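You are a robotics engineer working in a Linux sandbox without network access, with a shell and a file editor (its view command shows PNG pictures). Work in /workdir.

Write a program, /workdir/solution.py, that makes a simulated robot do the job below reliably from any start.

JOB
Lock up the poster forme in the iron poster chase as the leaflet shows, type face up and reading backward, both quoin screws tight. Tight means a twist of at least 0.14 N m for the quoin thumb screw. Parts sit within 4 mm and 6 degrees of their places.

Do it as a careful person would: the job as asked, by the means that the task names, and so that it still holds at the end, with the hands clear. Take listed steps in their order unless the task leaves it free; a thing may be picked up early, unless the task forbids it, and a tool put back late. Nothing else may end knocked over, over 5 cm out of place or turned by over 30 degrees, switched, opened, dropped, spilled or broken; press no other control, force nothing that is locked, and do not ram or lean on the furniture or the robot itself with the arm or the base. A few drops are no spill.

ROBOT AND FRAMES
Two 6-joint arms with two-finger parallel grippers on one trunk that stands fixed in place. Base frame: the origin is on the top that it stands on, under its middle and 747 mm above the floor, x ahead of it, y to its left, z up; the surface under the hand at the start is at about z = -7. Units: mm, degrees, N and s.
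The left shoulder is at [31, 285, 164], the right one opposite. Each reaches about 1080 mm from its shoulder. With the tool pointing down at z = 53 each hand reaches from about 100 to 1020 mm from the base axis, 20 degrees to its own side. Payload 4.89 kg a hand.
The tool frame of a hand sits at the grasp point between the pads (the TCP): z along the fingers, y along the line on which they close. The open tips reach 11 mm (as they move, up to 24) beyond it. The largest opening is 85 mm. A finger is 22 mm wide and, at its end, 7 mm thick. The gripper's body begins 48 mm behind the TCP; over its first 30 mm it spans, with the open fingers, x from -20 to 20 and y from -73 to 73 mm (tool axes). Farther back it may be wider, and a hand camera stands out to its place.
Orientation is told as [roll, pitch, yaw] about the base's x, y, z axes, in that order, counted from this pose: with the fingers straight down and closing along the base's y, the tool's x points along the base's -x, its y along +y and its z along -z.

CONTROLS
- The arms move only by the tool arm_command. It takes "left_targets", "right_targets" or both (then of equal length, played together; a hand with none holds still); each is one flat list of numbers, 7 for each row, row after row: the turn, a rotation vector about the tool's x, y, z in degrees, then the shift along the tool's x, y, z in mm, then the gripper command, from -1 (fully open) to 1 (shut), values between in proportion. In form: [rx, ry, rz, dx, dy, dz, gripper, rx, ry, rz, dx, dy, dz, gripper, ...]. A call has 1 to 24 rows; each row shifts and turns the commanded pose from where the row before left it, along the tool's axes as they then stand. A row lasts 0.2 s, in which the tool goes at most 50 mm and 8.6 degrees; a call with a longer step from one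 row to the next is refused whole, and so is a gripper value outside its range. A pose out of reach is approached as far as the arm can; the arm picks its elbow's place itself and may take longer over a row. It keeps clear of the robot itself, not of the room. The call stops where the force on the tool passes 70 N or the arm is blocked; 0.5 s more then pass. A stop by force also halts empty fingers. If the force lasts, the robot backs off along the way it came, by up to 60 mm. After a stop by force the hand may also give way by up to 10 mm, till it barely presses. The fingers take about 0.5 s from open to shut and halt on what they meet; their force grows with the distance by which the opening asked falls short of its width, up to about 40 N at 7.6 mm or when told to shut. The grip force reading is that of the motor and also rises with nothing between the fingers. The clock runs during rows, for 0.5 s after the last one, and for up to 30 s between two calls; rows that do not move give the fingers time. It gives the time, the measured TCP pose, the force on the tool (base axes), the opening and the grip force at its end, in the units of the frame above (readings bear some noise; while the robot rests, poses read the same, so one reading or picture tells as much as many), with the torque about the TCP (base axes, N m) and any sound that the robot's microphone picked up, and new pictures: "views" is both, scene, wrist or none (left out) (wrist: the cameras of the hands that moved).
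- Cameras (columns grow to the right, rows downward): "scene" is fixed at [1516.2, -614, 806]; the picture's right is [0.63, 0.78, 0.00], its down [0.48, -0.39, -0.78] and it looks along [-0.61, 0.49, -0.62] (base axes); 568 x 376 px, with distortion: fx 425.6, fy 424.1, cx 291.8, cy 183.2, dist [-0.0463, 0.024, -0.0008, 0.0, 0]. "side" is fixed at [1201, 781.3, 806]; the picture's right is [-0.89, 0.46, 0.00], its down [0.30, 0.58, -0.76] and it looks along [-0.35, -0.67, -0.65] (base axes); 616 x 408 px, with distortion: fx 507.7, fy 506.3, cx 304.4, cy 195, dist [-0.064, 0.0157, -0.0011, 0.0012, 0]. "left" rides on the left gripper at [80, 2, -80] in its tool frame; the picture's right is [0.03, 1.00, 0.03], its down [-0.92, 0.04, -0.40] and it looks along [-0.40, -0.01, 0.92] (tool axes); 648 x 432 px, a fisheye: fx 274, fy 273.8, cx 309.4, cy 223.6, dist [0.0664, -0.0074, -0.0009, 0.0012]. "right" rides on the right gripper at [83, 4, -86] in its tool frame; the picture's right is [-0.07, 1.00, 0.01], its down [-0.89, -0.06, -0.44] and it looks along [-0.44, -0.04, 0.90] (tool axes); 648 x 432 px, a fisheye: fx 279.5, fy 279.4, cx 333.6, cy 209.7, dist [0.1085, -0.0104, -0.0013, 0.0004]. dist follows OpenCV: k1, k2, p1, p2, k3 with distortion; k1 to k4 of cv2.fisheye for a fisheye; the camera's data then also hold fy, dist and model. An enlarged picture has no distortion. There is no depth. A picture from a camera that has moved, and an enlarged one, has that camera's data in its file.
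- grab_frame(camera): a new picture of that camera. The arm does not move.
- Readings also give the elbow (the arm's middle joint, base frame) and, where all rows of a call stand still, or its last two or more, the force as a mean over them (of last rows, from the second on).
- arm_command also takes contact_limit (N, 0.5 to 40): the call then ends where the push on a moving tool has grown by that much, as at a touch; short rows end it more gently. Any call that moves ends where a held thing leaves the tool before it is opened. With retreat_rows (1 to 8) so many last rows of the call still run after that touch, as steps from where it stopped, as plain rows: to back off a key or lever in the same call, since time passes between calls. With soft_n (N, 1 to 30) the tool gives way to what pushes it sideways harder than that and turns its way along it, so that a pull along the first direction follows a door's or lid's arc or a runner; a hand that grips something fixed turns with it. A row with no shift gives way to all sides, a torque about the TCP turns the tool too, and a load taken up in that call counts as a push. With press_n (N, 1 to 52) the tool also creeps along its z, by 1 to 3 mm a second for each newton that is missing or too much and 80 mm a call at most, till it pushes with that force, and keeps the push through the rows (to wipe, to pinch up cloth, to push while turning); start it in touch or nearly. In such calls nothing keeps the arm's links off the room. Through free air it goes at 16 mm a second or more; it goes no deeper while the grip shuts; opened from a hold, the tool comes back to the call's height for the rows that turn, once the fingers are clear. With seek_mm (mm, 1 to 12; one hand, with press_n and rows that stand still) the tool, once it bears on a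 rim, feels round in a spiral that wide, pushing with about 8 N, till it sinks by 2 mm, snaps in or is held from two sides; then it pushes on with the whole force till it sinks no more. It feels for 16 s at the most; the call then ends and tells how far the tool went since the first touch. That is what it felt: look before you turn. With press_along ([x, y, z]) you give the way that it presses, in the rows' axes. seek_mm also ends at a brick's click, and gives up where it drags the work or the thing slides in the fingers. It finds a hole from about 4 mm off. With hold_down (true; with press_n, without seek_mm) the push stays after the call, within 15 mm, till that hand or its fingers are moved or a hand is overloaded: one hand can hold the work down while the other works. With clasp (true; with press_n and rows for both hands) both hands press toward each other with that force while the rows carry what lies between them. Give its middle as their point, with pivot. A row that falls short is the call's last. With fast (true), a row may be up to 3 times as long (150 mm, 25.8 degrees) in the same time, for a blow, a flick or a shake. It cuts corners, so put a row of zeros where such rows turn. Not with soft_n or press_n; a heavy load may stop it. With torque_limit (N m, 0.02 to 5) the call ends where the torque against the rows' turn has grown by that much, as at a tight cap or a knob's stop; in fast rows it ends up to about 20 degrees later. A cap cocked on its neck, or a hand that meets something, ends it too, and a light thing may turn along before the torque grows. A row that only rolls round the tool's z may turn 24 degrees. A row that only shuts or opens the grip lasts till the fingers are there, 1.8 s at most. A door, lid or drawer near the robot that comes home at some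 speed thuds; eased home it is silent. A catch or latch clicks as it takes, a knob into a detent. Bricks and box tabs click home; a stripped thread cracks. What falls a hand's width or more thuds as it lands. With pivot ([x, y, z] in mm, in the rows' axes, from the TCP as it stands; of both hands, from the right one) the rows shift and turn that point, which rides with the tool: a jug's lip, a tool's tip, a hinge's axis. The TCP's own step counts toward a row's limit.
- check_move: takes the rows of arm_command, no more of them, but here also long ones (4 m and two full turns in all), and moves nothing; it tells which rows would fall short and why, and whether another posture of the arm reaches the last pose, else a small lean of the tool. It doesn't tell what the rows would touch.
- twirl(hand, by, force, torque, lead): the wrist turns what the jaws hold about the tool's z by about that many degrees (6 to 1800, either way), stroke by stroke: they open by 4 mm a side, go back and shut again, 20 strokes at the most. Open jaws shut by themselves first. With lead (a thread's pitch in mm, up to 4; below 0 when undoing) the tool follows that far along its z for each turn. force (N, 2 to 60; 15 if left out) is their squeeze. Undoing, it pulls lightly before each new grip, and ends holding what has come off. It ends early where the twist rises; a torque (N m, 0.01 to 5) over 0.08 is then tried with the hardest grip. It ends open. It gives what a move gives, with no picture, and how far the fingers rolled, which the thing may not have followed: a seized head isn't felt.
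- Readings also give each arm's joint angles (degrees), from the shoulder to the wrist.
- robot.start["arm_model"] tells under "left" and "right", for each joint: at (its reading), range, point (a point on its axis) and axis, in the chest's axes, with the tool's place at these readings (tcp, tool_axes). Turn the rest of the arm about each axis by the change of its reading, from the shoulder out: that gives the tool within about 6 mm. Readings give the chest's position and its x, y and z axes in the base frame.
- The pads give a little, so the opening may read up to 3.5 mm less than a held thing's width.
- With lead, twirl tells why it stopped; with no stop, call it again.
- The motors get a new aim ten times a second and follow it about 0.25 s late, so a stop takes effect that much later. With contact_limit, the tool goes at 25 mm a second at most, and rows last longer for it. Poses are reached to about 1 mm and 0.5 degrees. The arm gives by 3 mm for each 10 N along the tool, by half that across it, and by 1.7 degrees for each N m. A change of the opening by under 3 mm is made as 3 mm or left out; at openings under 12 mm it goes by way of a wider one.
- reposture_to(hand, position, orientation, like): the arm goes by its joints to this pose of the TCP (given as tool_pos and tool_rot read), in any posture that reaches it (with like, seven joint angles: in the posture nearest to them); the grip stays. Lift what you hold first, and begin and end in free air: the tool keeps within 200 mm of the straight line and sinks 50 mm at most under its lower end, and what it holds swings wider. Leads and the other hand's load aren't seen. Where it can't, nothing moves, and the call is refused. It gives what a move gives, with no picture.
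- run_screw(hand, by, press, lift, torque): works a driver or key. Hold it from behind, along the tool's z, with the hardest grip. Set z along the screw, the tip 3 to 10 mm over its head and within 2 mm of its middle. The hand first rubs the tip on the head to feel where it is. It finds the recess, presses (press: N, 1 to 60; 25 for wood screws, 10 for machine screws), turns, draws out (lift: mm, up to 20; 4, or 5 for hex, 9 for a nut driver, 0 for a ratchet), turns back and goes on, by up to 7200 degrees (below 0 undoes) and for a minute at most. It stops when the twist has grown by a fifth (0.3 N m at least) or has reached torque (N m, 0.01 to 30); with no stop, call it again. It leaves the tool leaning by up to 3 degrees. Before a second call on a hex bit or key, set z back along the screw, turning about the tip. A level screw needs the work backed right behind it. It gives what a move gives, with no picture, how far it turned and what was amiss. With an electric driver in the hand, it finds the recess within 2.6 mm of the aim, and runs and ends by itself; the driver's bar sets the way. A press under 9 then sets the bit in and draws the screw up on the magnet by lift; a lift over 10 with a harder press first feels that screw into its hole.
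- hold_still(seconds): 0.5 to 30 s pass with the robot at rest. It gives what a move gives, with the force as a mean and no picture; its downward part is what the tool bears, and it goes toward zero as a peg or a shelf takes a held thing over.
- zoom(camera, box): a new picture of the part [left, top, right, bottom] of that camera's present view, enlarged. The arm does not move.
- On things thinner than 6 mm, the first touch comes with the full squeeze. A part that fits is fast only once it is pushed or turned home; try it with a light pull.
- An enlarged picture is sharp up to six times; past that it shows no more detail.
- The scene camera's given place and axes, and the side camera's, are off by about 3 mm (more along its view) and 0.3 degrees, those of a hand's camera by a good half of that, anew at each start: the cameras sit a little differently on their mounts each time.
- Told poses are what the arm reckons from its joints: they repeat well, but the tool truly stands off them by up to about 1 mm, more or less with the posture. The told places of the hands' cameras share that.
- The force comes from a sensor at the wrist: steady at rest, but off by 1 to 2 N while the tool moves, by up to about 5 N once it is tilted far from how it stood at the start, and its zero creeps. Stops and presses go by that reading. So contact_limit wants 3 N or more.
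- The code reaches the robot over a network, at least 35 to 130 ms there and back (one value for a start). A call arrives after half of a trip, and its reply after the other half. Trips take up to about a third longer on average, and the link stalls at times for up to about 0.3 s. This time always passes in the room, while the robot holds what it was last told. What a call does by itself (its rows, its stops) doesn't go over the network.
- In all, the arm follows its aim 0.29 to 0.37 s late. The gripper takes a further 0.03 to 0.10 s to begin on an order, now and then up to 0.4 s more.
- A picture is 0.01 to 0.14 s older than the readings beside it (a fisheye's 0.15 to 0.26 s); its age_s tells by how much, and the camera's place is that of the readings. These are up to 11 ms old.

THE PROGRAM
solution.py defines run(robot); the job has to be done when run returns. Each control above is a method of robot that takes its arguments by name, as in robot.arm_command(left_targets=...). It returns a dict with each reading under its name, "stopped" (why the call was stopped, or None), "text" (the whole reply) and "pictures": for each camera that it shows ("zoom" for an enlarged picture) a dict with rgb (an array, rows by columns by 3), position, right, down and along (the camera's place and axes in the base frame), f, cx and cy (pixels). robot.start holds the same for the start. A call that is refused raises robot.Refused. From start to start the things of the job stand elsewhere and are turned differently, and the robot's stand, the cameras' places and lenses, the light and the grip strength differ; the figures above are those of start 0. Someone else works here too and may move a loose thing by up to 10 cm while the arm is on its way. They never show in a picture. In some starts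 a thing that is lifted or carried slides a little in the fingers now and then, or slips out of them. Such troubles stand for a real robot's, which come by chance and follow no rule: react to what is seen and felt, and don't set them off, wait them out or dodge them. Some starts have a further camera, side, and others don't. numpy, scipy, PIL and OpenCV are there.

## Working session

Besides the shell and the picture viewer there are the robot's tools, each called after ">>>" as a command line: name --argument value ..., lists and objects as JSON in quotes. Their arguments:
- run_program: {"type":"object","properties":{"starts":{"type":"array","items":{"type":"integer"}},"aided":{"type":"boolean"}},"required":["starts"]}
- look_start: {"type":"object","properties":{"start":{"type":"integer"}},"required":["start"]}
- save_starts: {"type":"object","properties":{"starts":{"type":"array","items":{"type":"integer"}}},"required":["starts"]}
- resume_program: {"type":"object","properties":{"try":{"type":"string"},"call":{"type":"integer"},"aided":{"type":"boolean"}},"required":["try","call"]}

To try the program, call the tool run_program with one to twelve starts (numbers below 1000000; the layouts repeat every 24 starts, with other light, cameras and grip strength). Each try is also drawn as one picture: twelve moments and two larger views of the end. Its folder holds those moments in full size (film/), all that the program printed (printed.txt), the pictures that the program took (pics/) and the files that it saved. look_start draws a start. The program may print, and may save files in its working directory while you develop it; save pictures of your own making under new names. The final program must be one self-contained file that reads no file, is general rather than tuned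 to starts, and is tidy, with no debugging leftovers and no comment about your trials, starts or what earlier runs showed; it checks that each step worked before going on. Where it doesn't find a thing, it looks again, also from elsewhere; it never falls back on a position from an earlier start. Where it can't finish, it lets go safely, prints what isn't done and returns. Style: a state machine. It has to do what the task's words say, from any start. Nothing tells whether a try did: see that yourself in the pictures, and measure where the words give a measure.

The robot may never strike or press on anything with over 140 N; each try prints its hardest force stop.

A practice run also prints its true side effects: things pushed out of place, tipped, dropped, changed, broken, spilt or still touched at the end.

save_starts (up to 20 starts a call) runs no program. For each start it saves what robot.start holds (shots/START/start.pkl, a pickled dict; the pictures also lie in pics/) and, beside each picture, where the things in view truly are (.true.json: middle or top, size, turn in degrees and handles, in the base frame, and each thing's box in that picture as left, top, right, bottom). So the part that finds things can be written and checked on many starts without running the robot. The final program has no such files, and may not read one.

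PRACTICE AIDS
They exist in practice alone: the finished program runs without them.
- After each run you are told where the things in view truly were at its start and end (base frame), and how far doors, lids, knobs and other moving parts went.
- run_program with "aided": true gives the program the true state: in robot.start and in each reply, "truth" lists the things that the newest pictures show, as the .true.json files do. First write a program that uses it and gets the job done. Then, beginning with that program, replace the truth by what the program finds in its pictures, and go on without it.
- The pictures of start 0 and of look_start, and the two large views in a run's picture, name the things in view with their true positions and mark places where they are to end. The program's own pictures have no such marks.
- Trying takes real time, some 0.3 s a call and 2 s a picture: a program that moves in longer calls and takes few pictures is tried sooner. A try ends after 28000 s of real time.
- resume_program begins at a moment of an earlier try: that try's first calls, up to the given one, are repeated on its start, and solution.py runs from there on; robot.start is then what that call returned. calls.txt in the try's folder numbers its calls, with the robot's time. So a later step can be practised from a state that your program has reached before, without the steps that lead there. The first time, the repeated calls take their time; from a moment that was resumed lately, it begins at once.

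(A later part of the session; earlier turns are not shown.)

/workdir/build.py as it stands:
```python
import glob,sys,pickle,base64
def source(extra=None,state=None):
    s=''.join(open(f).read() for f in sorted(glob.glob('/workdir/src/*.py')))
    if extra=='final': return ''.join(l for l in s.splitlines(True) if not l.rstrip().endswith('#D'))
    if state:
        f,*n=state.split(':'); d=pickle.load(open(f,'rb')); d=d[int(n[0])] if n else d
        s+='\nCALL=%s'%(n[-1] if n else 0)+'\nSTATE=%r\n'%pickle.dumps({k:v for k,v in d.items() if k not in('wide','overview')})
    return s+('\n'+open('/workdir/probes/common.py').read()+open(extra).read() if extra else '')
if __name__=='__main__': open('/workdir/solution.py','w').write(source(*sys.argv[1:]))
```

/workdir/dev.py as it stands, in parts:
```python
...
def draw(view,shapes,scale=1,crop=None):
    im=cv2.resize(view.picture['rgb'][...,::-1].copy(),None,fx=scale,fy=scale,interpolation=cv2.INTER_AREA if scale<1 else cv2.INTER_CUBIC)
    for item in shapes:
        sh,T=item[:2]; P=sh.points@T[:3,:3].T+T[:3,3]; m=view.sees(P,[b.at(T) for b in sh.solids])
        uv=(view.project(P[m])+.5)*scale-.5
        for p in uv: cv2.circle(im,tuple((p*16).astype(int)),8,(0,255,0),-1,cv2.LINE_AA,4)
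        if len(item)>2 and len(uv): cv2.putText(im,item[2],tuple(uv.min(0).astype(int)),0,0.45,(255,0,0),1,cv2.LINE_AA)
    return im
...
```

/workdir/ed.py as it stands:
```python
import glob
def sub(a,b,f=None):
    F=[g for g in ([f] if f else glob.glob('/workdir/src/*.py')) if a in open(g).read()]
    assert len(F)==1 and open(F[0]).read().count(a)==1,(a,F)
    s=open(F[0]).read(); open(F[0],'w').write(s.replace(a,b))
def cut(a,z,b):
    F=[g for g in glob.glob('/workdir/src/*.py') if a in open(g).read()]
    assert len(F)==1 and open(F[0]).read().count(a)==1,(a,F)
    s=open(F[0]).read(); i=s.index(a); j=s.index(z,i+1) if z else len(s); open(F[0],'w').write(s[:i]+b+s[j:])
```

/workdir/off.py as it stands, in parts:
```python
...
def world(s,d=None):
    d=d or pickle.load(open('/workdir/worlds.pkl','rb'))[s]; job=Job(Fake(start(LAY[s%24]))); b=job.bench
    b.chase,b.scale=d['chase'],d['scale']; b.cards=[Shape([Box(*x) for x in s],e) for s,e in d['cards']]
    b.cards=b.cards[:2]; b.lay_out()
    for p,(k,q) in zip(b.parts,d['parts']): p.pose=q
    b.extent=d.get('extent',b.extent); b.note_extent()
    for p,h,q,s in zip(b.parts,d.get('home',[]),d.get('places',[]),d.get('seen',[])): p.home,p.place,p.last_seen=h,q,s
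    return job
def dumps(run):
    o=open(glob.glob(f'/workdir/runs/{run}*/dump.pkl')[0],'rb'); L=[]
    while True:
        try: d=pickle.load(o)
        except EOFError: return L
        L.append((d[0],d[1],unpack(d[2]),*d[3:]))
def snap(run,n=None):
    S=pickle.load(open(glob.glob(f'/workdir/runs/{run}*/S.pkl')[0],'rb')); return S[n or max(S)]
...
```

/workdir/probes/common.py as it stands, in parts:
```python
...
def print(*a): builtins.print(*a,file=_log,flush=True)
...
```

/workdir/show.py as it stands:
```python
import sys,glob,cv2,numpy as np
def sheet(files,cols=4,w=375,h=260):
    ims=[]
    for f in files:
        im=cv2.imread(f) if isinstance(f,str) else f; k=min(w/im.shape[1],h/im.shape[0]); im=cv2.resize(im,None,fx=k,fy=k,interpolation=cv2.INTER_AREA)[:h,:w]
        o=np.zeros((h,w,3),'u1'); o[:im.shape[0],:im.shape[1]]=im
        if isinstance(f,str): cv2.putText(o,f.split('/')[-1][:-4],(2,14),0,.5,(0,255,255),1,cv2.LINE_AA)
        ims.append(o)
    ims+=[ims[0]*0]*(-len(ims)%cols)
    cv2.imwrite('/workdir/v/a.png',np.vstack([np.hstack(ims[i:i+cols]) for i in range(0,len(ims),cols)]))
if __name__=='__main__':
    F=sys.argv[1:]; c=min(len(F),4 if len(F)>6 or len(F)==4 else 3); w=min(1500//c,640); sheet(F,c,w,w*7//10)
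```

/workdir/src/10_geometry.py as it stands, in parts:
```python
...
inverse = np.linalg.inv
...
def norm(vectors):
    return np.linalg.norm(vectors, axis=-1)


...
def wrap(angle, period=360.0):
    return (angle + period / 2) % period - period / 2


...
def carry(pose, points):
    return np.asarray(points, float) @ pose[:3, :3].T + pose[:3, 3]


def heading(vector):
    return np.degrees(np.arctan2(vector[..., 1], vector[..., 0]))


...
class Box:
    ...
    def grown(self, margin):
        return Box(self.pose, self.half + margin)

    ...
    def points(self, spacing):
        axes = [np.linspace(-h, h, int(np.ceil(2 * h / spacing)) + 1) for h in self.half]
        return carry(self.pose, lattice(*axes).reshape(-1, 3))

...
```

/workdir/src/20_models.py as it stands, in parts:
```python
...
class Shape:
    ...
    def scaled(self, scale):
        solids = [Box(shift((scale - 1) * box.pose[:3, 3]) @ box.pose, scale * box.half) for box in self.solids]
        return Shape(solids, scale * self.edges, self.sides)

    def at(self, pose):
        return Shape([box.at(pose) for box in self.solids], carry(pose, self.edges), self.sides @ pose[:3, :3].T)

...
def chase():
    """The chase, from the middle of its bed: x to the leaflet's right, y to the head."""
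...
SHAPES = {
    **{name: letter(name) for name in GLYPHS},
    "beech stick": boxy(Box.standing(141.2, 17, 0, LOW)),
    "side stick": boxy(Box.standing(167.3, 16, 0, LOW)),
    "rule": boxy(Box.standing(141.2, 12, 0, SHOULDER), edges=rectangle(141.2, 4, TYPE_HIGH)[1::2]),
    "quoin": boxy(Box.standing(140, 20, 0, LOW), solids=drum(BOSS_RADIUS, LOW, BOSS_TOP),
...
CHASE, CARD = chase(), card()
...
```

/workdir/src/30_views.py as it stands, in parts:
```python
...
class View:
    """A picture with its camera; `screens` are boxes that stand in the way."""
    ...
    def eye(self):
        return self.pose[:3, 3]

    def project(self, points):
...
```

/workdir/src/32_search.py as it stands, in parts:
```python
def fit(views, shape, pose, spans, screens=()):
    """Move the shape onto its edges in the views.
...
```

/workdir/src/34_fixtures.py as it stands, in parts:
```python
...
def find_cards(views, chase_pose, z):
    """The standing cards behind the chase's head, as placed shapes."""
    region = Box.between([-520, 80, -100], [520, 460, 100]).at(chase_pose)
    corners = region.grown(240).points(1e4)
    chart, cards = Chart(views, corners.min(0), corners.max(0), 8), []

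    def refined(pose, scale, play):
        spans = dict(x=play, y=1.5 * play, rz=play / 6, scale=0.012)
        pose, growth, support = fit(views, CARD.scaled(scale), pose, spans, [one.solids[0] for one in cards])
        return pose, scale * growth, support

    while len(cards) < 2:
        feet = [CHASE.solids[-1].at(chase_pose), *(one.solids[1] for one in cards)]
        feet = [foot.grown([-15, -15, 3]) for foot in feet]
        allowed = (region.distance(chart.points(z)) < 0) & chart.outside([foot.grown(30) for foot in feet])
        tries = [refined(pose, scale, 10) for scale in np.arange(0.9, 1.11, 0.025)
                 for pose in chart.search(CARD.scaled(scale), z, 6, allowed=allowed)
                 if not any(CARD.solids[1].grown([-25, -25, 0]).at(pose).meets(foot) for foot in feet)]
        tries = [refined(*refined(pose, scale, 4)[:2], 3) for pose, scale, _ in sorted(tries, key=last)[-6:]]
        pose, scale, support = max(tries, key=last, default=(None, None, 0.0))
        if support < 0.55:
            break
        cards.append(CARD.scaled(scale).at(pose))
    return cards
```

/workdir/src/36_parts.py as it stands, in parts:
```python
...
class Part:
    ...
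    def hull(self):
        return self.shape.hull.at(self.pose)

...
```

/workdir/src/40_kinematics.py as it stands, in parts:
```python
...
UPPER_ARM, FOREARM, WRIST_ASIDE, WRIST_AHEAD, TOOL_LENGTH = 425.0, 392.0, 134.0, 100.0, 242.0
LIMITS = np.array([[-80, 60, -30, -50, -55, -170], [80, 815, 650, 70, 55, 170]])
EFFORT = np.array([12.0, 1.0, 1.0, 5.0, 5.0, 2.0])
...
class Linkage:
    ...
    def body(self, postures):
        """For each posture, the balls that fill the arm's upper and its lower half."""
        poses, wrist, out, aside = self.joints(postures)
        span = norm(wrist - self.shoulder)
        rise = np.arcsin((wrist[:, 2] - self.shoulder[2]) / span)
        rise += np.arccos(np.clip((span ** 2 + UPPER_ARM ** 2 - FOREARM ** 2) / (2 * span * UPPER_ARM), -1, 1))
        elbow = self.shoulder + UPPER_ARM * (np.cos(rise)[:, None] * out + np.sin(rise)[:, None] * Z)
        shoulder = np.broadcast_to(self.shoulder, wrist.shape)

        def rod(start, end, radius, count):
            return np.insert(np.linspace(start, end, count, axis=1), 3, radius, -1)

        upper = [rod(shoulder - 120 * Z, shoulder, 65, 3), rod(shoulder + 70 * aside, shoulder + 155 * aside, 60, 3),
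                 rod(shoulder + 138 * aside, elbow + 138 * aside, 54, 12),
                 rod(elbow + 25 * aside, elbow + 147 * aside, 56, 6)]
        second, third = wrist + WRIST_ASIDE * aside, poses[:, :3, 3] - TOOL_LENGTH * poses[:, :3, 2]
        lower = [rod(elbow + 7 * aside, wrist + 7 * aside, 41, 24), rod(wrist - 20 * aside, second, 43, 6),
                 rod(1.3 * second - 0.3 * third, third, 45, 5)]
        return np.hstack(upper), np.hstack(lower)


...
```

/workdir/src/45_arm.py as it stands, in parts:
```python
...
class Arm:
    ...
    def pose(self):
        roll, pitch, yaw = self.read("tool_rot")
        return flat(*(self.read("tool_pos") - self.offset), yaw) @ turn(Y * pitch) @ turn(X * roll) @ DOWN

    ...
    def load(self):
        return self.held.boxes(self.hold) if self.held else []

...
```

View /workdir/v/a.png

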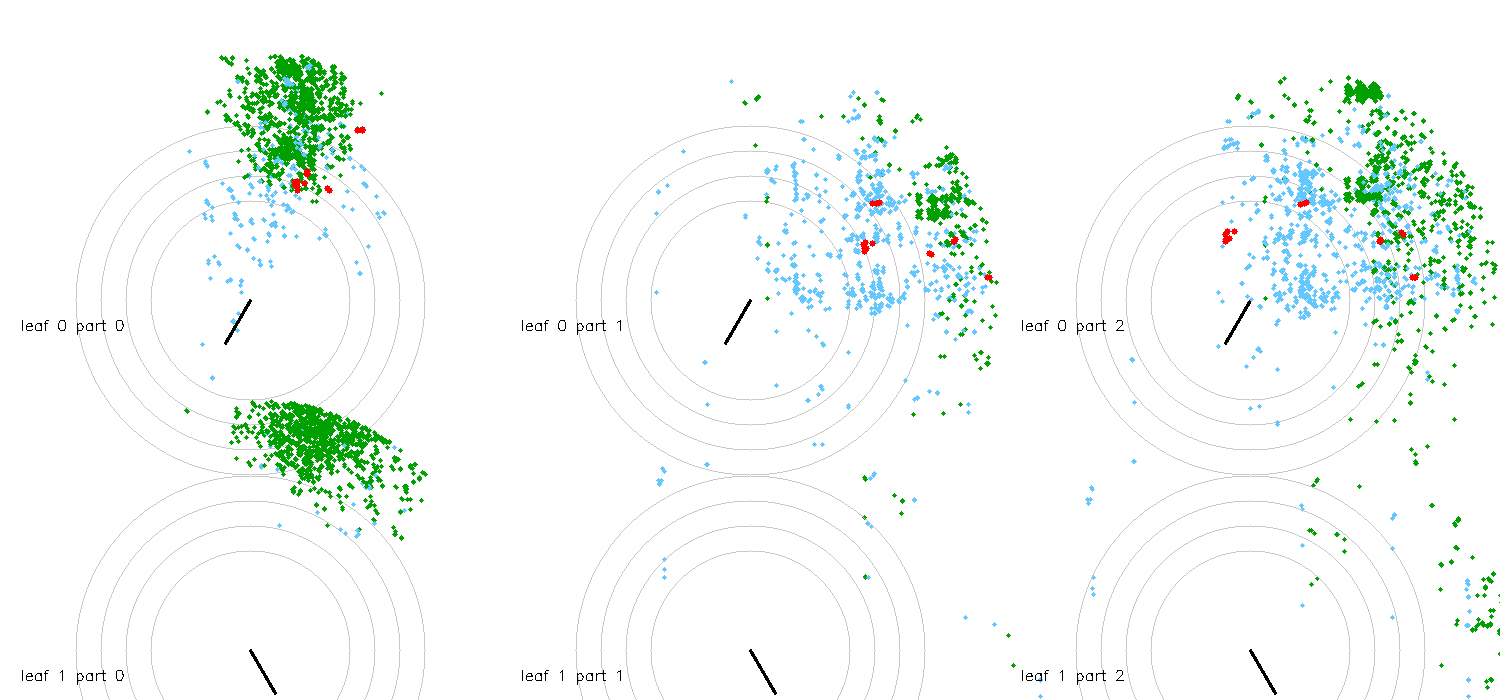

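```bash
cd /workdir && cat > t1.py <<'E'
from off import *
import show
rows=pickle.load(open('lean.pkl','rb'))
for run in sorted({r[0] for r in rows}):
    o=[]
    for part in range(3):
        R=[r for r in rows if r[0]==run and not r[2] and r[3]==part and not r[4]]
        if R: r=min(R,key=lambda r:r[5]); o.append(f'{r[5]:.0f}(b{r[9]},e{r[10]:.0f})')
    T=[r for r in rows if r[0]==run and r[4]]
    print(run,*o)
    for c in sorted({r[1] for r in T}): print('     touch',c,*[f'{r[5]:.0f}(b{r[9]},e{r[10]:.0f})' for r in T if r[1]==c])
ims=[]
for s in (74,78,84):
    b=world(s,snap(f'026_start{s}')).bench
    c=[c for c in b.cards if c.solids[0].pose[:3,2]@b.chase[:3,1]<0][0]
    for fn in sorted(glob.glob(f'runs/026_start{s}/pics/00*.png')):
        if 'right' in fn or '000' in fn or 'side' in fn: continue
        v=View(load(fn)); uv=v.project(c.points); sc=4 if 'scene' in fn else 2
        im=draw(v,[(c,np.eye(4))],sc); lo=np.int32(np.maximum(uv.min(0)*sc-40,0)); hi=np.int32(uv.max(0)*sc+40); ims.append(im[lo[1]:hi[1],lo[0]:hi[0]])
show.sheet(ims[::2]+ims[1::2],3,500,400)
E
OMP_NUM_THREADS=1 python t1.py
```

```text
020_start63 79(b8,e-178) 49(b29,e30) 40(b30,e25)
     touch 631 82(b20,e-68) 65(b29,e-199) 45(b30,e-193)
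     touch 632 81(b20,e-71) 64(b29,e-196) 45(b30,e-196)
     touch 633 80(b20,e-68) 62(b29,e-198) 43(b30,e-194)
025_start1 59(b14,e-177) 62(b29,e49) 50(b30,e-54)
025_start3 53(b16,e-190) 74(b29,e38) 59(b30,e-60)
025_start6 48(b17,e-109) 70(b29,e40) 56(b30,e-27)
025_start9 71(b23,e22) 71(b25,e24) 77(b34,e-171)
026_start72 48(b12,e-213) 60(b29,e58) 60(b31,e58)
026_start74 48(b14,e-4) 61(b29,e58) 52(b30,e51)
     touch 603 56(b19,e-7) 86(b29,e-135) 58(b30,e-135)
     touch 604 55(b19,e-6) 85(b29,e-135) 57(b30,e-134)
     touch 605 56(b19,e-6) 86(b29,e-135) 57(b30,e-134)
026_start75 47(b14,e-82) 62(b29,e34) 50(b30,e-105)
026_start76 47(b15,e-99) 67(b29,e64) 57(b30,e-85)
026_start77 51(b11,e-123) 60(b28,e26) 50(b30,e50)
026_start78 47(b17,e-58) 66(b27,e12) 56(b30,e43)
     touch 630 54(b20,e-53) 74(b24,e-21) 66(b30,e-177)
     touch 638 54(b20,e-53) 74(b24,e-21) 66(b30,e-178)
026_start79 48(b13,e24) 78(b27,e18) 55(b30,e-47)
026_start80 50(b14,e-123) 61(b29,e41) 53(b30,e51)
026_start83 61(b10,e55) 77(b29,e-53) 63(b30,e-66)
026_start84 47(b11,e-134) 73(b28,e28) 51(b30,e-4)
     touch 702 56(b18,e-83) 96(b29,e-211) 66(b30,e-210)
     touch 703 55(b18,e-83) 96(b29,e-211) 66(b30,e-210)
     touch 704 55(b18,e-83) 95(b29,e-211) 66(b30,e-211)
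     touch 76 51(b19,e-64) 57(b27,e23) 71(b30,e65)
     touch 84 51(b19,e-61) 61(b27,e26) 73(b30,e68)
     touch 91 50(b19,e-69) 54(b27,e17) 66(b30,e60)
     touch 92 49(b19,e-70) 54(b27,e17) 65(b30,e59)
     touch 93 49(b19,e-69) 54(b27,e17) 65(b30,e60)
     touch 94 48(b19,e-62) 56(b27,e25) 71(b30,e67)
026_start85 49(b13,e-185) 63(b29,e60) 55(b30,e-131)
```

View /workdir/v/a.png

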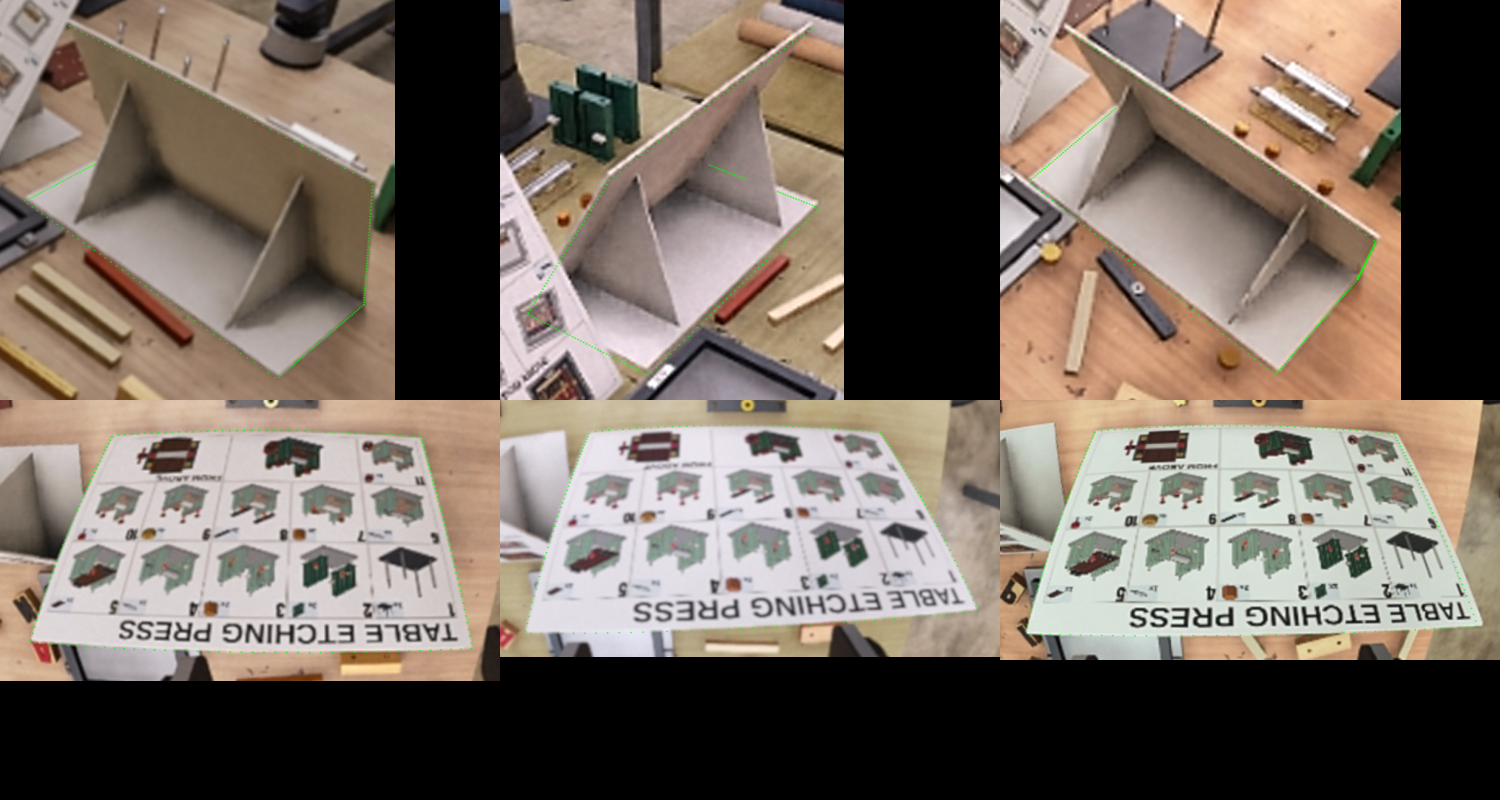

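```bash
cd /workdir && cat > t1.py <<'E'
from off import *
rows=pickle.load(open('lean.pkl','rb'))
for b in range(35):
    for leaf in (0,1):
        R=sorted({(round(r[5]),r[0][-2:]) for r in rows if r[9]==b and not r[4] and r[2]==leaf})
        if R: print(b,'leaf' if leaf else '',' '.join(f'{a}/{c}' for a,c in R[:7]))
E
OMP_NUM_THREADS=1 python t1.py; grep -l leant runs/*/calls2.txt runs/*/printed.txt runs/*/log.txt 2>/dev/null | grep -v 026; python - <<'E'
import cv2,glob,numpy as np
f=sorted(glob.glob('/workdir/runs/026_start84/film/*'))
import show
g=sorted(glob.glob('/workdir/runs/026_start78/film/*'))
print([x[-12:] for x in f],[x[-12:] for x in g])
E
```

```text
1 leaf 87/76
2 leaf 75/75 82/74 83/74 85/75 86/76 87/76 89/75
3 leaf 68/84 75/77 77/75 78/75 78/84 79/76 79/84
4 leaf 70/77 72/79 74/76 74/80 74/85 74/t6 77/72
5 leaf 63/77 64/75 64/77 65/75 67/77 69/85 71/76
6 leaf 58/76 64/80 65/72 66/72 66/74 69/77 70/77
7 leaf 67/72 68/79 69/79 71/80 73/72 73/76 73/80
8  67/77 73/77 74/77 79/63 80/63 88/63 89/63
8 leaf 65/76 67/80 68/80 69/80 75/76 79/72 79/80
9  49/t6 51/84 55/80 55/85 63/84 64/84 64/85
9 leaf 75/76 81/76 85/80 85/t6 86/80 87/72 87/80
10  50/85 51/t6 52/t6 55/78 60/77 61/83 62/83
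10 leaf 80/85 81/85 82/85 83/t6 84/t6 85/72 86/72
11  47/84 51/77 51/78 54/77 56/77 57/76 58/78
11 leaf 63/80 74/84 85/76 88/72 88/76 89/80 90/80
12  48/72 50/72 50/75 51/80 53/t6 54/75 54/78
12 leaf 61/80 62/80 72/80 73/80 74/84 75/84 86/80
13  48/79 49/85 50/t6 52/85 55/85 56/72 56/78
13 leaf 82/80 83/80 85/84 86/84 87/72 89/84 90/80
14  47/75 48/74 50/80 51/75 51/84 52/75 52/79
14 leaf 75/80 76/80 77/84 78/84 88/72 89/72
15  47/76 49/84 51/84 53/85 54/84 55/85 56/75
15 leaf 77/72 85/t6 86/84 87/72 88/85 89/72 90/78
16  51/80 52/75 53/75 53/t3 54/74 54/84 54/t6
16 leaf 77/72 78/72 86/80 95/72 96/75 97/75
17  47/78 48/84 48/t6 49/84 50/85 51/84 52/85
17 leaf 72/80 81/85 88/80 91/80 94/77 96/t3 98/75
18  55/t6 56/78 56/t6 57/78 59/75 60/75 61/75
18 leaf 83/84 84/75 87/76 93/t9 95/80 96/80 99/85
19  56/80 59/75 60/75 60/84 61/75 61/85 62/75
19 leaf 75/t1 82/t1 83/74
20  68/78 69/78 78/80 78/84 79/84 81/78 81/84
20 leaf 91/t1 96/t1 97/t1 99/t1
21  81/78
22  87/75 88/75
23  71/t9 73/77 86/84 88/t9 95/78
24  83/78 86/84 88/78 89/78 90/78 92/78 93/78
24 leaf 88/t1 92/t1
25  71/t9 88/t9
26  80/80 81/80 85/80 91/t6 92/80 92/t6 95/78
26 leaf 92/74 98/84 99/84 100/84
27  66/78 74/84 75/84 76/84 78/79 79/84 80/84
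28  60/63 60/77 61/77 62/77 73/84 74/84 79/80
29  49/63 60/72 61/72 61/74 61/80 62/74 62/75
29 leaf 95/77 95/t6 97/77 99/77 99/78
30  40/63 41/63 50/63 50/75 50/77 50/t1 51/84
30 leaf 63/t1 69/77 69/t6 71/77 72/84 73/78 73/84
31  60/72 62/72 62/77 63/85 64/80 64/85 66/80
32  58/t1 59/t1 69/t1 73/t1 75/t1 88/t6 91/t6
34  77/t9 81/t9 85/t9 88/t9
runs/020_start63/calls2.txt
runs/021_start63/calls2.txt
runs/022_start63/calls2.txt
runs/010_start5/printed.txt
runs/013_start5/printed.txt
runs/021_start63/log.txt
runs/022_start63/log.txt
['lm/00_0s.png', 'm/01_53s.png', '/02_102s.png', '/03_191s.png', '/04_286s.png', '/05_460s.png', '/06_632s.png', '/07_929s.png', '08_1087s.png', '09_1340s.png', '10_1571s.png', '11_2009s.png'] ['lm/00_0s.png', 'm/01_40s.png', 'm/02_84s.png', '/03_137s.png', '/04_195s.png', '/05_272s.png', '/06_381s.png', '/07_541s.png', '/08_745s.png', '/09_874s.png', '10_1027s.png', '11_1145s.png']
```

```bash
cd /workdir && head -12 runs/026_start86/log.txt; cat > t1.py <<'E'
from off import *
import show,off
b=world(86,snap('026_start86')).bench; true=world(14).bench.cards[0]
F=[fn for fn in sorted(glob.glob('runs/026_start86/pics/00*.png')) if '000' not in fn]; print(F)
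V=[View(load(fn)) for fn in F]
_fit=off.fit
def fit2(*a):
    r=_fit(*a)
    if a[3]['x']==3: print(f(r[0][:3,3],0),f(heading(r[0][:,0]),1),f(r[2]))
    return r
off.fit=fit2
t=time.time(); C=find_cards(V,b.chase,b.top); print(len(C),time.time()-t)
for v in V: print(_fit([v],true,np.eye(4),dict(x=3,y=3),[b.cards[0].solids[0]])[2])
show.sheet([draw(v,[(true,np.eye(4))],1.3) for v in V],2,740,490)
E
OMP_NUM_THREADS=1 python t1.py
```

```text
[0] GET_BEARINGS None t 0.0
chase 0.83883166
Setback: a card may be out of sight.
[8] RECOVER None t 5.6
[8] GET_BEARINGS None t 5.6
chase 0.83385783
Setback: a card may be out of sight.
[16] RECOVER None t 17.8
[16] GET_BEARINGS None t 17.8
chase 0.83864135
[24] MEASURE_CHASE None t 33.4
bed right 7.2 [0.5 0.4 1.2] 7.8
['runs/026_start86/pics/003_scene.png', 'runs/026_start86/pics/004_side.png', 'runs/026_start86/pics/006_right.png', 'runs/026_start86/pics/008_left.png']
428 184 -5 -1.4 0.50
428 109 -5 -1.6 0.49
614 -269 -5 179.3 0.51
614 -269 -5 179.3 0.51
429 197 -5 -1.6 0.56
429 197 -5 -1.6 0.56
409 -261 -5 -0.9 0.47
408 -276 -5 0.6 0.46
409 -272 -5 -0.6 0.49
612 -272 -5 179.6 0.51
612 -272 -5 179.6 0.51
614 -269 -5 179.3 0.53
1 5.545232772827148
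0.815648
0.7592614
0.55726635
0.66295123
```

View /workdir/v/a.png

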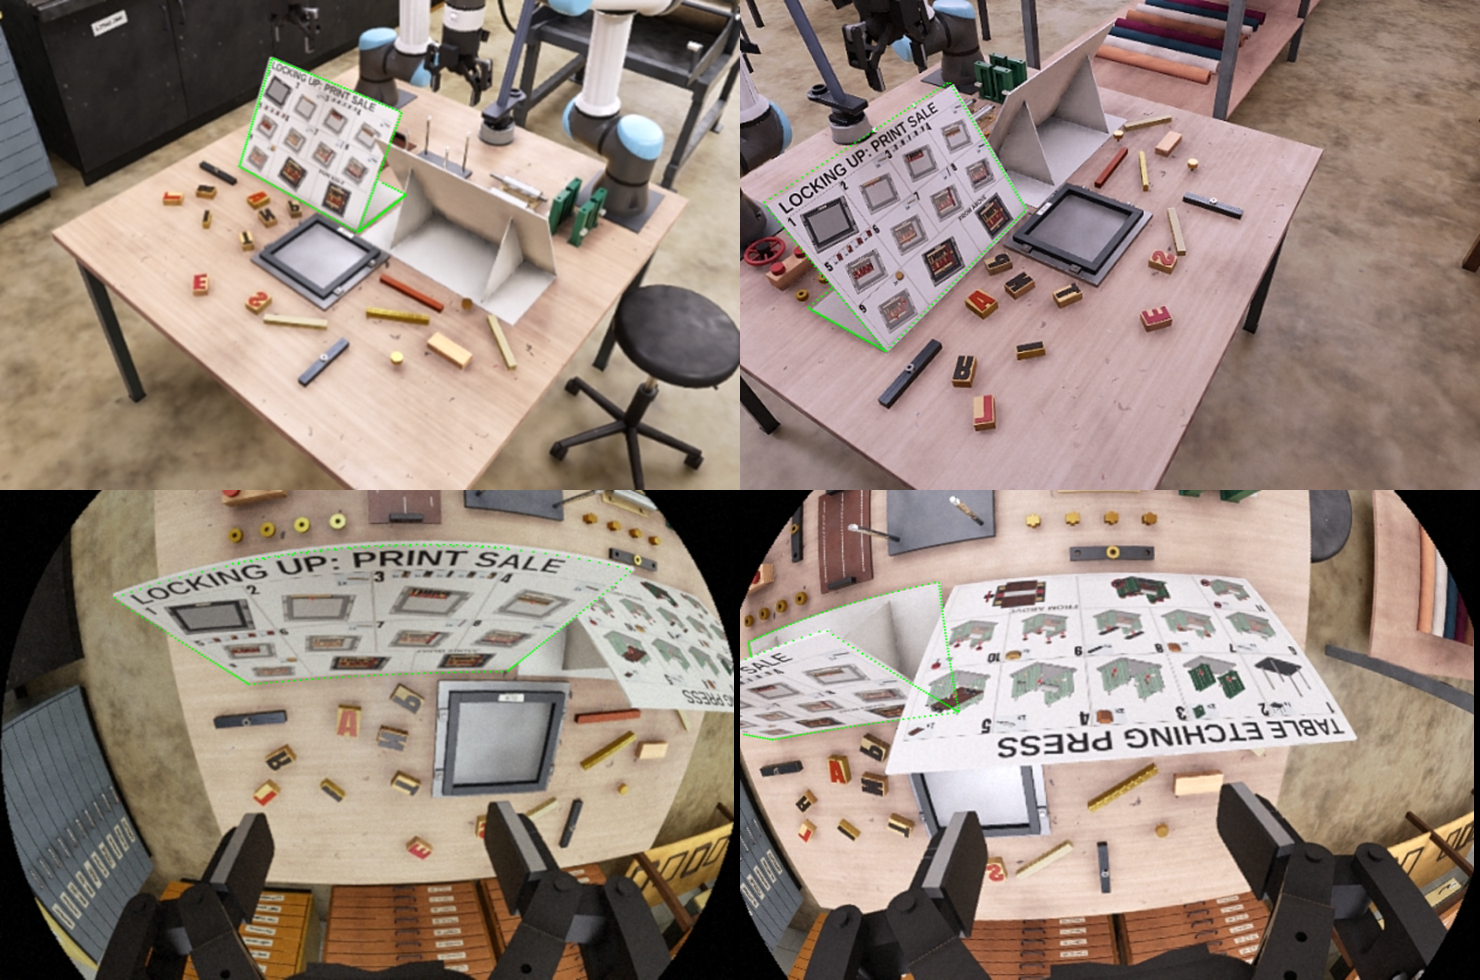

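```bash
cd /workdir && cat > e.py <<'E'
from ed import *
sub('''        tries = [refined(*refined(pose, scale, 4)[:2], 3) for pose, scale, _ in sorted(tries, key=last)[-6:]]
        pose, scale, support = max(tries, key=last, default=(None, None, 0.0))
        if support < 0.55:''','''        tries = [judged(*refined(pose, scale, 4)[:2]) for pose, scale, _ in sorted(tries, key=last)[-10:]]
        pose, scale, support = max(tries, key=last, default=(None, None, 0.0))
        print('card',f(support,2),f(max([t[2] for t in tries if norm((t[0]-pose)[:3,3])>15],default=0),2))#D
        if support < 0.5:''')
sub('''    while len(cards) < 2:
''','''    def judged(pose, scale):
        """The cameras disagree a little, so each view bears the card out by itself."""
        pose, scale, _ = refined(pose, scale, 3)
        screens, spans = [one.solids[0] for one in cards], dict(x=2, y=2, z=2, rz=0.3)
        return pose, scale, np.mean([fit([view], CARD.scaled(scale), pose, spans, screens)[2] for view in views])

    while len(cards) < 2:
''')
sub('''        lower = [rod(elbow + 7 * aside, wrist + 7 * aside, 41, 24), rod''','''        lower = [rod(elbow + 7 * aside, wrist + 7 * aside, FOREARM_RADII, 24), rod''')
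sub('''LIMITS = np''','''FOREARM_RADII = [41] * 19 + [57, 57, 57, 52, 46]
LIMITS = np''')
E
python e.py; cat > t1.py <<'E'
from off import *
import off
from multiprocessing import Pool
cv2.setNumThreads(1)
def one(d):
    s=int(d.split('start')[1]); b=world(s).bench; out=[]; off.print=lambda *a: out.extend(a[1:])
    F=[fn for fn in sorted(glob.glob(d+'/pics/00*.png')) if '000' not in fn and 'zoom' not in fn]
    top=world(s,snap(d[5:])).bench.top
    for FF in (F,[x for x in F if 'side' not in x])[:len(F)-2]:
        C=find_cards([View(load(fn)) for fn in FF],b.chase,top)
        out+=['err',f([min(norm(c.solids[0].pose[:3,3]-o.solids[0].pose[:3,3]) for o in b.cards) for c in C],0),'|']
    print(s,*out,*[f(np.r_[carry(inverse(b.chase),c.solids[1].pose[:3,3])[:2],wrap(heading(c.solids[1].pose[:,0])-heading(b.chase[:,0]))],0)+';' for c in sorted(C,key=lambda c:carry(inverse(b.chase),c.solids[1].pose[:3,3])[0])],flush=True)
with Pool(2) as P: P.map(one,sorted(glob.glob('runs/02[56]*')),1)
E
OMP_NUM_THREADS=1 python t1.py
```

```text
3 0.75 0.62 0.64 0.50 err 1 6 | 0.73 0.67 0.69 0.49 err 2 1 | -223 244 90; 240 227 -91;
1 0.81 0.77 0.81 0.64 err 1 1 | 0.79 0.77 0.80 0.61 err 1 1 | -245 231 89; 238 229 -90;
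9 0.80 0.68 0.72 0.56 err 0 2 | 0.78 0.57 0.68 0.55 err 1 2 | -241 240 90; 238 228 -90;
6 0.82 0.74 0.81 0.61 err 1 2 | 0.80 0.72 0.83 0.65 err 1 6 | -240 235 90; 237 227 -90;multiprocessing.pool.RemoteTraceback: 
"""
Traceback (most recent call last):
  File "/workdir/t1.py", line 6, in one
    s=int(d.split('start')[1]); b=world(s).bench; out=[]; off.print=lambda *a: out.extend(a[1:])
                                  ~~~~~^^^
  File "/workdir/off.py", line 27, in world
    d=d or pickle.load(open('/workdir/worlds.pkl','rb'))[s]; job=Job(Fake(start(LAY[s%24]))); b=job.bench
           ~~~~~~~~~~~~~~~~~~~~~~~~~~~~~~~~~~~~~~~~~~~~~^^^
IndexError: list index out of range
"""

The above exception was the direct cause of the following exception:

Traceback (most recent call last):
  File "/workdir/t1.py", line 13, in <module>
    with Pool(2) as P: P.map(one,sorted(glob.glob('runs/02[56]*')),1)
                       ~~~~~^^^^^^^^^^^^^^^^^^^^^^^^^^^^^^^^^^^^^^^^^
IndexError: list index out of range
```

```bash
cd /workdir && sed -i 's/b=world(s).bench/b=world(s%24).bench/; s/02\[56\]/026/' t1.py && OMP_NUM_THREADS=1 python t1.py; for s in 72; do sed -n '/^\[2[89][0-9]\]/,/^\[356\]/p' runs/026_start$s/log.txt | grep -v "see [^I]"; done
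```

```text
74 0.78 0.77 0.82 0.63 err 3 1 | 0.79 0.76 0.79 0.59 err 1 2 | -221 232 87; 239 228 -90;
72 0.59 0.58 0.64 0.48 err 6 5 | 0.59 0.47 0.54 0.48 err 12 16 | -245 249 89; 250 226 -90;
75 0.82 0.80 0.84 0.51 err 2 3 | 0.80 0.79 0.83 0.51 err 4 3 | -220 244 90; 239 228 -91;
76 0.79 0.76 0.79 0.62 err 1 3 | 0.76 0.64 0.68 0.54 err 2 3 | -248 240 89; 237 229 -90;
77 0.81 0.78 0.82 0.59 err 2 2 | 0.78 0.74 0.79 0.58 err 2 3 | -193 233 88; 239 230 -90;
78 0.71 0.69 0.73 0.55 err 5 3 | 0.74 0.65 0.78 0.55 err 1 7 | -240 235 90; 238 229 -90;
79 0.83 0.82 0.84 0.59 err 3 2 | 0.80 0.79 0.83 0.57 err 1 2 | -239 236 90; 240 229 -90;
80 0.84 0.83 0.87 0.62 err 7 8 | 0.88 0.80 0.86 0.63 err 3 3 | -288 244 88; 236 228 -91;
83 0.78 0.77 0.79 0.56 err 3 2 | 0.79 0.72 0.77 0.57 err 3 8 | -265 234 91; 243 218 -90;
84 0.81 0.78 0.79 0.63 err 5 9 | 0.79 0.78 0.81 0.62 err 3 4 | -251 247 90; 238 229 -90;
85 0.83 0.73 0.81 0.61 err 4 2 | 0.83 0.70 0.79 0.60 err 4 1 | -260 255 89; 247 237 -91;
86 0.71 0.69 0.76 0.45 err 2 3 | 0.70 0.64 0.72 0.54 err 3 5 | -229 237 90; 239 232 -90;
[286] SEARCH I t 527.7
  found 964 -164 -6 45 1.00
[295] RAKE None t 548.6
  hold 0.3 -0.1 1.0 r -0.1 -4.0 0.1 0.89 0.82 0.82 0.76 0.52
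  see I 0.76 moved 0.2 -0.9 -0.1 at -117.6 -210.5
  swept I right side stick 48 144 err -0.6 -1.2 1.1 to 933 -292 76
[309] SEARCH I t 580.1
  found 932 -224 3 39 0.00
[312] RAKE None t 582.9
  hold -0.0 0.3 0.4 r 0.0 0.8 -0.1 0.95 0.84 0.85 0.78 0.79
  lowered -0.4 off -0.7 -0.8 -0.4 F 0.2 1.4 1.3
[323] PLAN I t 606.2
  I right 1537 6 stage
  see I 0.58 moved 0.0 -0.1 0.0 at -173.2 -171.8
  grip 20.7 24.0 43.0 err -0.1 -0.3 0.4 F 0.2 0.8 1.9 lean 0
Setback: the jaws did not shut on the letter I.
[332] RECOVER I t 618.9
[334] PLAN I t 621.8
  I right 1542 6 stage
  see I 0.62 moved 0.4 0.3 0.0 at -172.9 -172.3
  grip 20.7 24.0 42.8 err -0.2 -0.2 0.6 F 0.0 1.3 1.2 lean 0
Setback: the jaws did not shut on the letter I.
[344] RECOVER I t 639.4
[346] PLAN I t 642.5
  I right 1610 11 stage
  see I 0.54 moved 1.0 0.6 -0.0 at -172.4 -173.4
Setback: there is no room round the letter I.
[350] RECOVER I t 652.6
[351] PLAN I t 654.3
  I right 1628 14 stage
  see I 0.64 moved -0.7 -0.0 0.0 at -172.4 -172.7
Setback: there is no room round the letter I.
[355] RECOVER I t 663.8
[356] PLAN I t 665.6
```

```bash
cd /workdir && sed -n '/^\[794\]/,/^\[9[0-9][0-9]\]/p' runs/026_start75/log.txt | grep -v "see [^s]\|see side" | cut -c1-110 | head -48; echo ======77; sed -n '/^\[8[0-9][0-9]\]/,/^\[93[0-9]\]/p' runs/026_start77/log.txt | grep -v "see [^sq]\|see side" | cut -c1-110 | head -60
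```

```text
[794] PLAN screw t 1213.6
  screw left 316 2 stage
  see screw 0.64 moved 0.5 -0.4 0.0 at 522.9 78.0
  grip 24.4 24.4 35.0 err 0.3 0.0 0.2 F 0.3 0.5 -0.1 lean 0
  hold 5.3 -0.7 -3.4 r -0.0 -21.0 0.0 0.77 0.70 0.70 0.78 0.59
  hold -0.2 -0.2 -0.1 r -0.0 0.1 -0.0 0.89 0.81 0.81 0.76 0.58
  !! 813 left hand out of reach, approached as far as the arm can: row 18 (row 18: joint 3 at its end (1 is at
  !! 814 the left forearm leant on something, up to 61 N
  lowered 23.1 off -18.9 -23.5 23.1 F 0.1 0.0 -1.1
Setback: something is in the way of the screw.
[814] RECOVER screw t 1243.9
  !! 815 left hand out of reach, approached as far as the arm can: row 2 (row 2: joint 3 at its end (1 is at t
  !! 816 the left forearm leant on something, up to 40 N
  hold 0.4 -0.0 -0.2 r -0.0 0.2 0.0 0.84 0.76 0.76 0.64 0.66
  lowered 4.4 off -0.7 -0.0 4.4 F 0.3 -1.1 -1.1
[824] INSPECT screw t 1257.1
[830] PLAN screw t 1264.4
  screw left 316 2 stage
  see screw 0.17 moved 0.1 -2.3 0.0 at 303.2 45.2
Setback: the screw is not where it was.
[833] RECOVER screw t 1273.2
[833] SEARCH screw t 1273.2
  see screw 0.78 moved 0.6 -0.6 0.0 at 329.4 53.8
  found 847 168 10 139 0.00
[836] INSPECT screw t 1275.9
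[842] PLAN screw t 1286.0
  screw left 335 6 stage
  see screw 0.77 moved 0.1 -0.9 0.0 at 425.3 125.6
  grip 24.4 24.4 36.4 err 0.1 0.1 -0.0 F 0.2 1.3 0.9 lean 0
  hold -1.1 0.1 1.3 r -0.0 -1.6 0.0 0.82 0.76 0.78 0.78 0.57
  hold 0.1 -0.2 0.4 r -0.0 -0.4 0.0 0.86 0.77 0.77 0.57 0.63
  lowered -2.1 off 0.4 -0.1 -2.1 F -0.5 0.2 -0.1
[862] PLAN screw t 1320.1
  screw right 9 0 in
  see screw 0.78 moved -0.8 -1.4 0.0 at 173.9 71.9
  grip 24.4 24.8 36.7 err -0.3 0.7 -0.3 F -0.9 0.2 0.0 lean 0
  hold -0.7 0.9 0.8 r -0.0 0.2 -0.0 0.86 0.78 0.78 0.80 0.68
  hold -0.6 0.5 0.7 r -0.0 -0.4 0.0 0.91 0.83 0.83 0.75 0.68
  lowered -1.4 off 0.2 -0.1 -1.4 F -0.8 0.7 0.5
  !! 880 the right tool went since the first touch: [2.1, 1.7, -7.5] stopped in row 3 (right hand): it sank an
  sunk 2.7 -2.2 -8.7
  see screw 0.91 moved 1.1 1.4 0.0 at 1.5 -1.0
[884] PLAN screw t 1360.6
  screw left 1217 6 stage
  see screw 0.79 moved -1.3 0.5 -0.0 at 206.5 -24.8
  grip 24.4 24.1 33.8 err -0.0 -0.5 -0.4 F 0.6 0.4 -0.6 lean 0
  hold -1.2 0.1 1.2 r 0.0 -0.1 0.0 0.92 0.85 0.85 0.77 0.84
  hold -0.4 0.2 1.0 r 0.0 1.4 -0.0 0.88 0.81 0.81 0.65 0.81
======77
[808] INSPECT screw t 1288.0
  see quoin 0.89 moved -0.2 -1.3 0.0 at -0.7 -1.0
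  see quoin 0.90 moved -0.3 -0.2 -0.0 at -0.4 -0.1
[814] PLAN screw t 1293.8
  screw left 1 0 in
  see screw 0.76 moved 0.3 0.7 0.0 at 523.3 -37.3
  grip 23.8 24.0 63.9 err 0.2 0.9 -0.1 F 0.0 -0.7 -0.2 lean 0
  hold -0.9 0.4 0.8 r 0.0 -0.0 0.0 0.91 0.82 0.82 0.76 0.70
  hold -0.1 0.3 0.6 r 0.0 -0.7 0.0 0.91 0.83 0.83 0.74 0.68
  lowered -8.5 off 0.2 -0.1 -8.5 F 0.8 0.0 -0.2
  sunk -0.1 0.2 -8.5
  see screw 0.91 moved -1.6 0.2 0.0 at 0.2 1.6
[837] PLAN screw t 1329.0
  screw left 33 15 in
  see screw 0.80 moved 0.7 1.2 0.0 at 311.3 -190.3
  grip 23.8 23.6 72.3 err -0.3 0.0 1.0 F 1.0 -1.0 -0.1 lean 0
  hold -1.2 -0.2 0.8 r -0.0 -0.3 0.0 0.90 0.84 0.84 0.79 0.77
  hold -0.2 -0.1 -0.0 r 0.0 -0.3 0.0 0.86 0.78 0.78 0.62 0.65
  lowered -0.7 off -0.1 -0.2 -0.7 F 0.7 -0.7 0.4
  !! 855 the left tool went since the first touch: [0.4, -0.3, -7.5] stopped in row 3 (left hand): it sank and
  sunk -0.9 -0.5 -8.0
  see screw 0.80 moved 1.0 0.8 0.0 at 0.8 -1.0
[859] TIGHTEN screw t 1361.3
  see screw 0.91 moved -0.0 -0.1 0.0 at 0.1 1.6
  twirl None 720.0 1.9 0.1 -1.7 35.2
  twirl None 720.0 0.9 0.3 -3.4 34.4
  !! 869 fingers rolled: 691.0 strokes: 7 stopped: the twist at the wrist rose to the torque asked for
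  twirl the twist at the wrist rose to the torque asked for 691.0 0.8 0.3 -3.3 34.0
  twist 0.220 -14.2 24.0
[878] TIGHTEN screw t 1536.3
  see screw 0.87 moved -0.1 0.3 0.0 at 1.1 -0.9
  twirl None 720.0 0.6 -1.2 -1.0 34.4
  twirl None 720.0 -1.1 -0.3 -2.2 34.4
  !! 890 fingers rolled: 691.0 strokes: 7 stopped: the twist at the wrist rose to the torque asked for
  twirl the twist at the wrist rose to the torque asked for 691.0 -0.6 -1.7 1.1 34.0
  twist 0.760 -4.7 24.0
[899] INSPECT None t 1727.0
  see quoin 0.90 moved -0.6 -0.0 -1.3 at -0.7 -0.4
  see quoin 0.86 moved 3.0 0.2 -1.0 at -3.4 -0.3
  see screw 0.92 moved 0.9 -0.2 0.0 at -0.1 0.7
  see screw 0.77 moved 2.3 -1.1 0.0 at 0.1 -3.2
[905] INSPECT quoin t 1732.8
  see quoin 0.90 moved -0.0 -0.1 0.0 at -0.9 -0.4
  see quoin 0.87 moved -0.1 -0.1 -0.1 at -3.4 -0.3
  see screw 0.92 moved -0.0 -0.1 0.0 at -0.2 0.1
  see screw 0.77 moved -0.0 -0.1 0.0 at -0.3 -0.2
[911] PLAN quoin t 1739.2
  screw right 14 6 stage
  see screw 0.87 moved 0.9 0.1 0.0 at 0.1 -0.7
  grip 23.8 24.0 64.0 err -0.6 0.4 -0.3 F 0.6 1.5 0.9 lean 0
  hold -0.4 -0.3 0.4 r 0.0 -0.5 0.0 0.84 0.78 0.78 0.73 0.72
  hold -0.0 -0.1 0.4 r 0.0 -0.2 0.0 0.89 0.81 0.81 0.76 0.76
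  lowered 9.9 off 0.5 -1.2 9.9 F 0.8 -0.2 -1.8
Setback: something is in the way of the screw.
[927] RECOVER quoin t 1764.9
  hold -0.4 0.0 0.5 r -0.0 0.4 0.0 0.85 0.77 0.77 0.73 0.72
  lowered 20.6 off -0.2 -0.3 20.6 F 0.2 -0.2 -0.4
Setback: something is in the way of the screw.
[935] RECOVER quoin t 1775.0
```

```bash
cd /workdir && sed -n '/^\[884\]/,$p' runs/026_start75/log.txt | grep "stage\| in$" | head -12 | tr '\n' ';'; sed -n '/def screw/,/^$/p;/^FACES/,/^$/p;/^STEM\|FREE_DEPTH/p' src/20_models.py; cat > dv.py <<'E'
from off import *
import show
def dv(run,a,z,kinds=None,n=12,zoom=60,cols=6):
    b=world(int(run.split('start')[1]),snap(run)).bench; ims=[]
    for d in dumps(run):
        if not a<=d[1]<=z or kinds and d[3] not in kinds: continue
        sh=SHAPES[d[3]].scaled(b.scale); T=d[4]@d[5] if d[0]=='hold' else d[4]; v=d[2]
        uv=v.project(sh.hull.at(T).grown(zoom/3).points(1e3)); c=(uv.min(0)+uv.max(0))/2; h=np.ptp(uv,axis=0).max()/2; k=125/h
        im=draw(v,[(sh,T)],k); im=cv2.getRectSubPix(im,(250,250),tuple(map(float,c*k))); cv2.putText(im,f'{d[0]} {d[1]}',(2,14),0,.5,(0,255,255),1); ims.append(im)
    show.sheet(ims[:n],cols,250,250)
if __name__=='__main__': dv(sys.argv[1],int(sys.argv[2]),int(sys.argv[3]),sys.argv[4:])
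E
OMP_NUM_THREADS=1 python dv.py 026_start75 795 930 screw
```

```text
  screw left 1217 6 stage;  screw left 1207 3 stage;  screw left 1207 3 stage;  screw left 1207 3 stage;  screw left 1207 3 stage;  screw left 1207 3 stage;  screw left 1207 3 stage;  screw left 1207 3 stage;  screw left 1207 3 stage;  screw left 1207 3 stage;  screw left 1207 3 stage;  screw left 1207 3 stage;HEAD_RADIUS, STEM, SCREW_TOP, FREE_DEPTH, PITCH = 12.4, 13.5, 27.0, 6.9, 1.0
FACES = {
    **{name: [0 * X, 90 * Y, -90 * Y, 180 * Y, 90 * X, -90 * X] for name in GLYPHS},
    "beech stick": [0 * X], "side stick": [0 * X], "rule": [0 * X, 90 * X], "quoin": [0 * X, 90 * X],
    "screw": [0 * X, 55 * X, 90 * X, 180 * X], "block": [0 * X, 90 * X],
}
# The least and the most redness and yellowness of each material
TINTS = {
    "black ink": [(-0.2, -0.2), (0.22, 0.2)], "red ink": [(0.25, -0.2), (2, 0.3)], "wood": [(-0.1, 0.12), (0.5, 1)],
    "beech stick": [(-0.08, 0.03), (0.2, 0.28)], "side stick": [(0.3, -0.2), (2, 0.3)],
    "rule": [(-0.1, 0.17), (0.5, 2)], "quoin": [(-0.4, -0.4), (0.1, 0.06)],
    "screw": [(-0.05, 0.12), (0.6, 2)], "block": [(-0.08, 0.05), (0.3, 0.5)],
}
```

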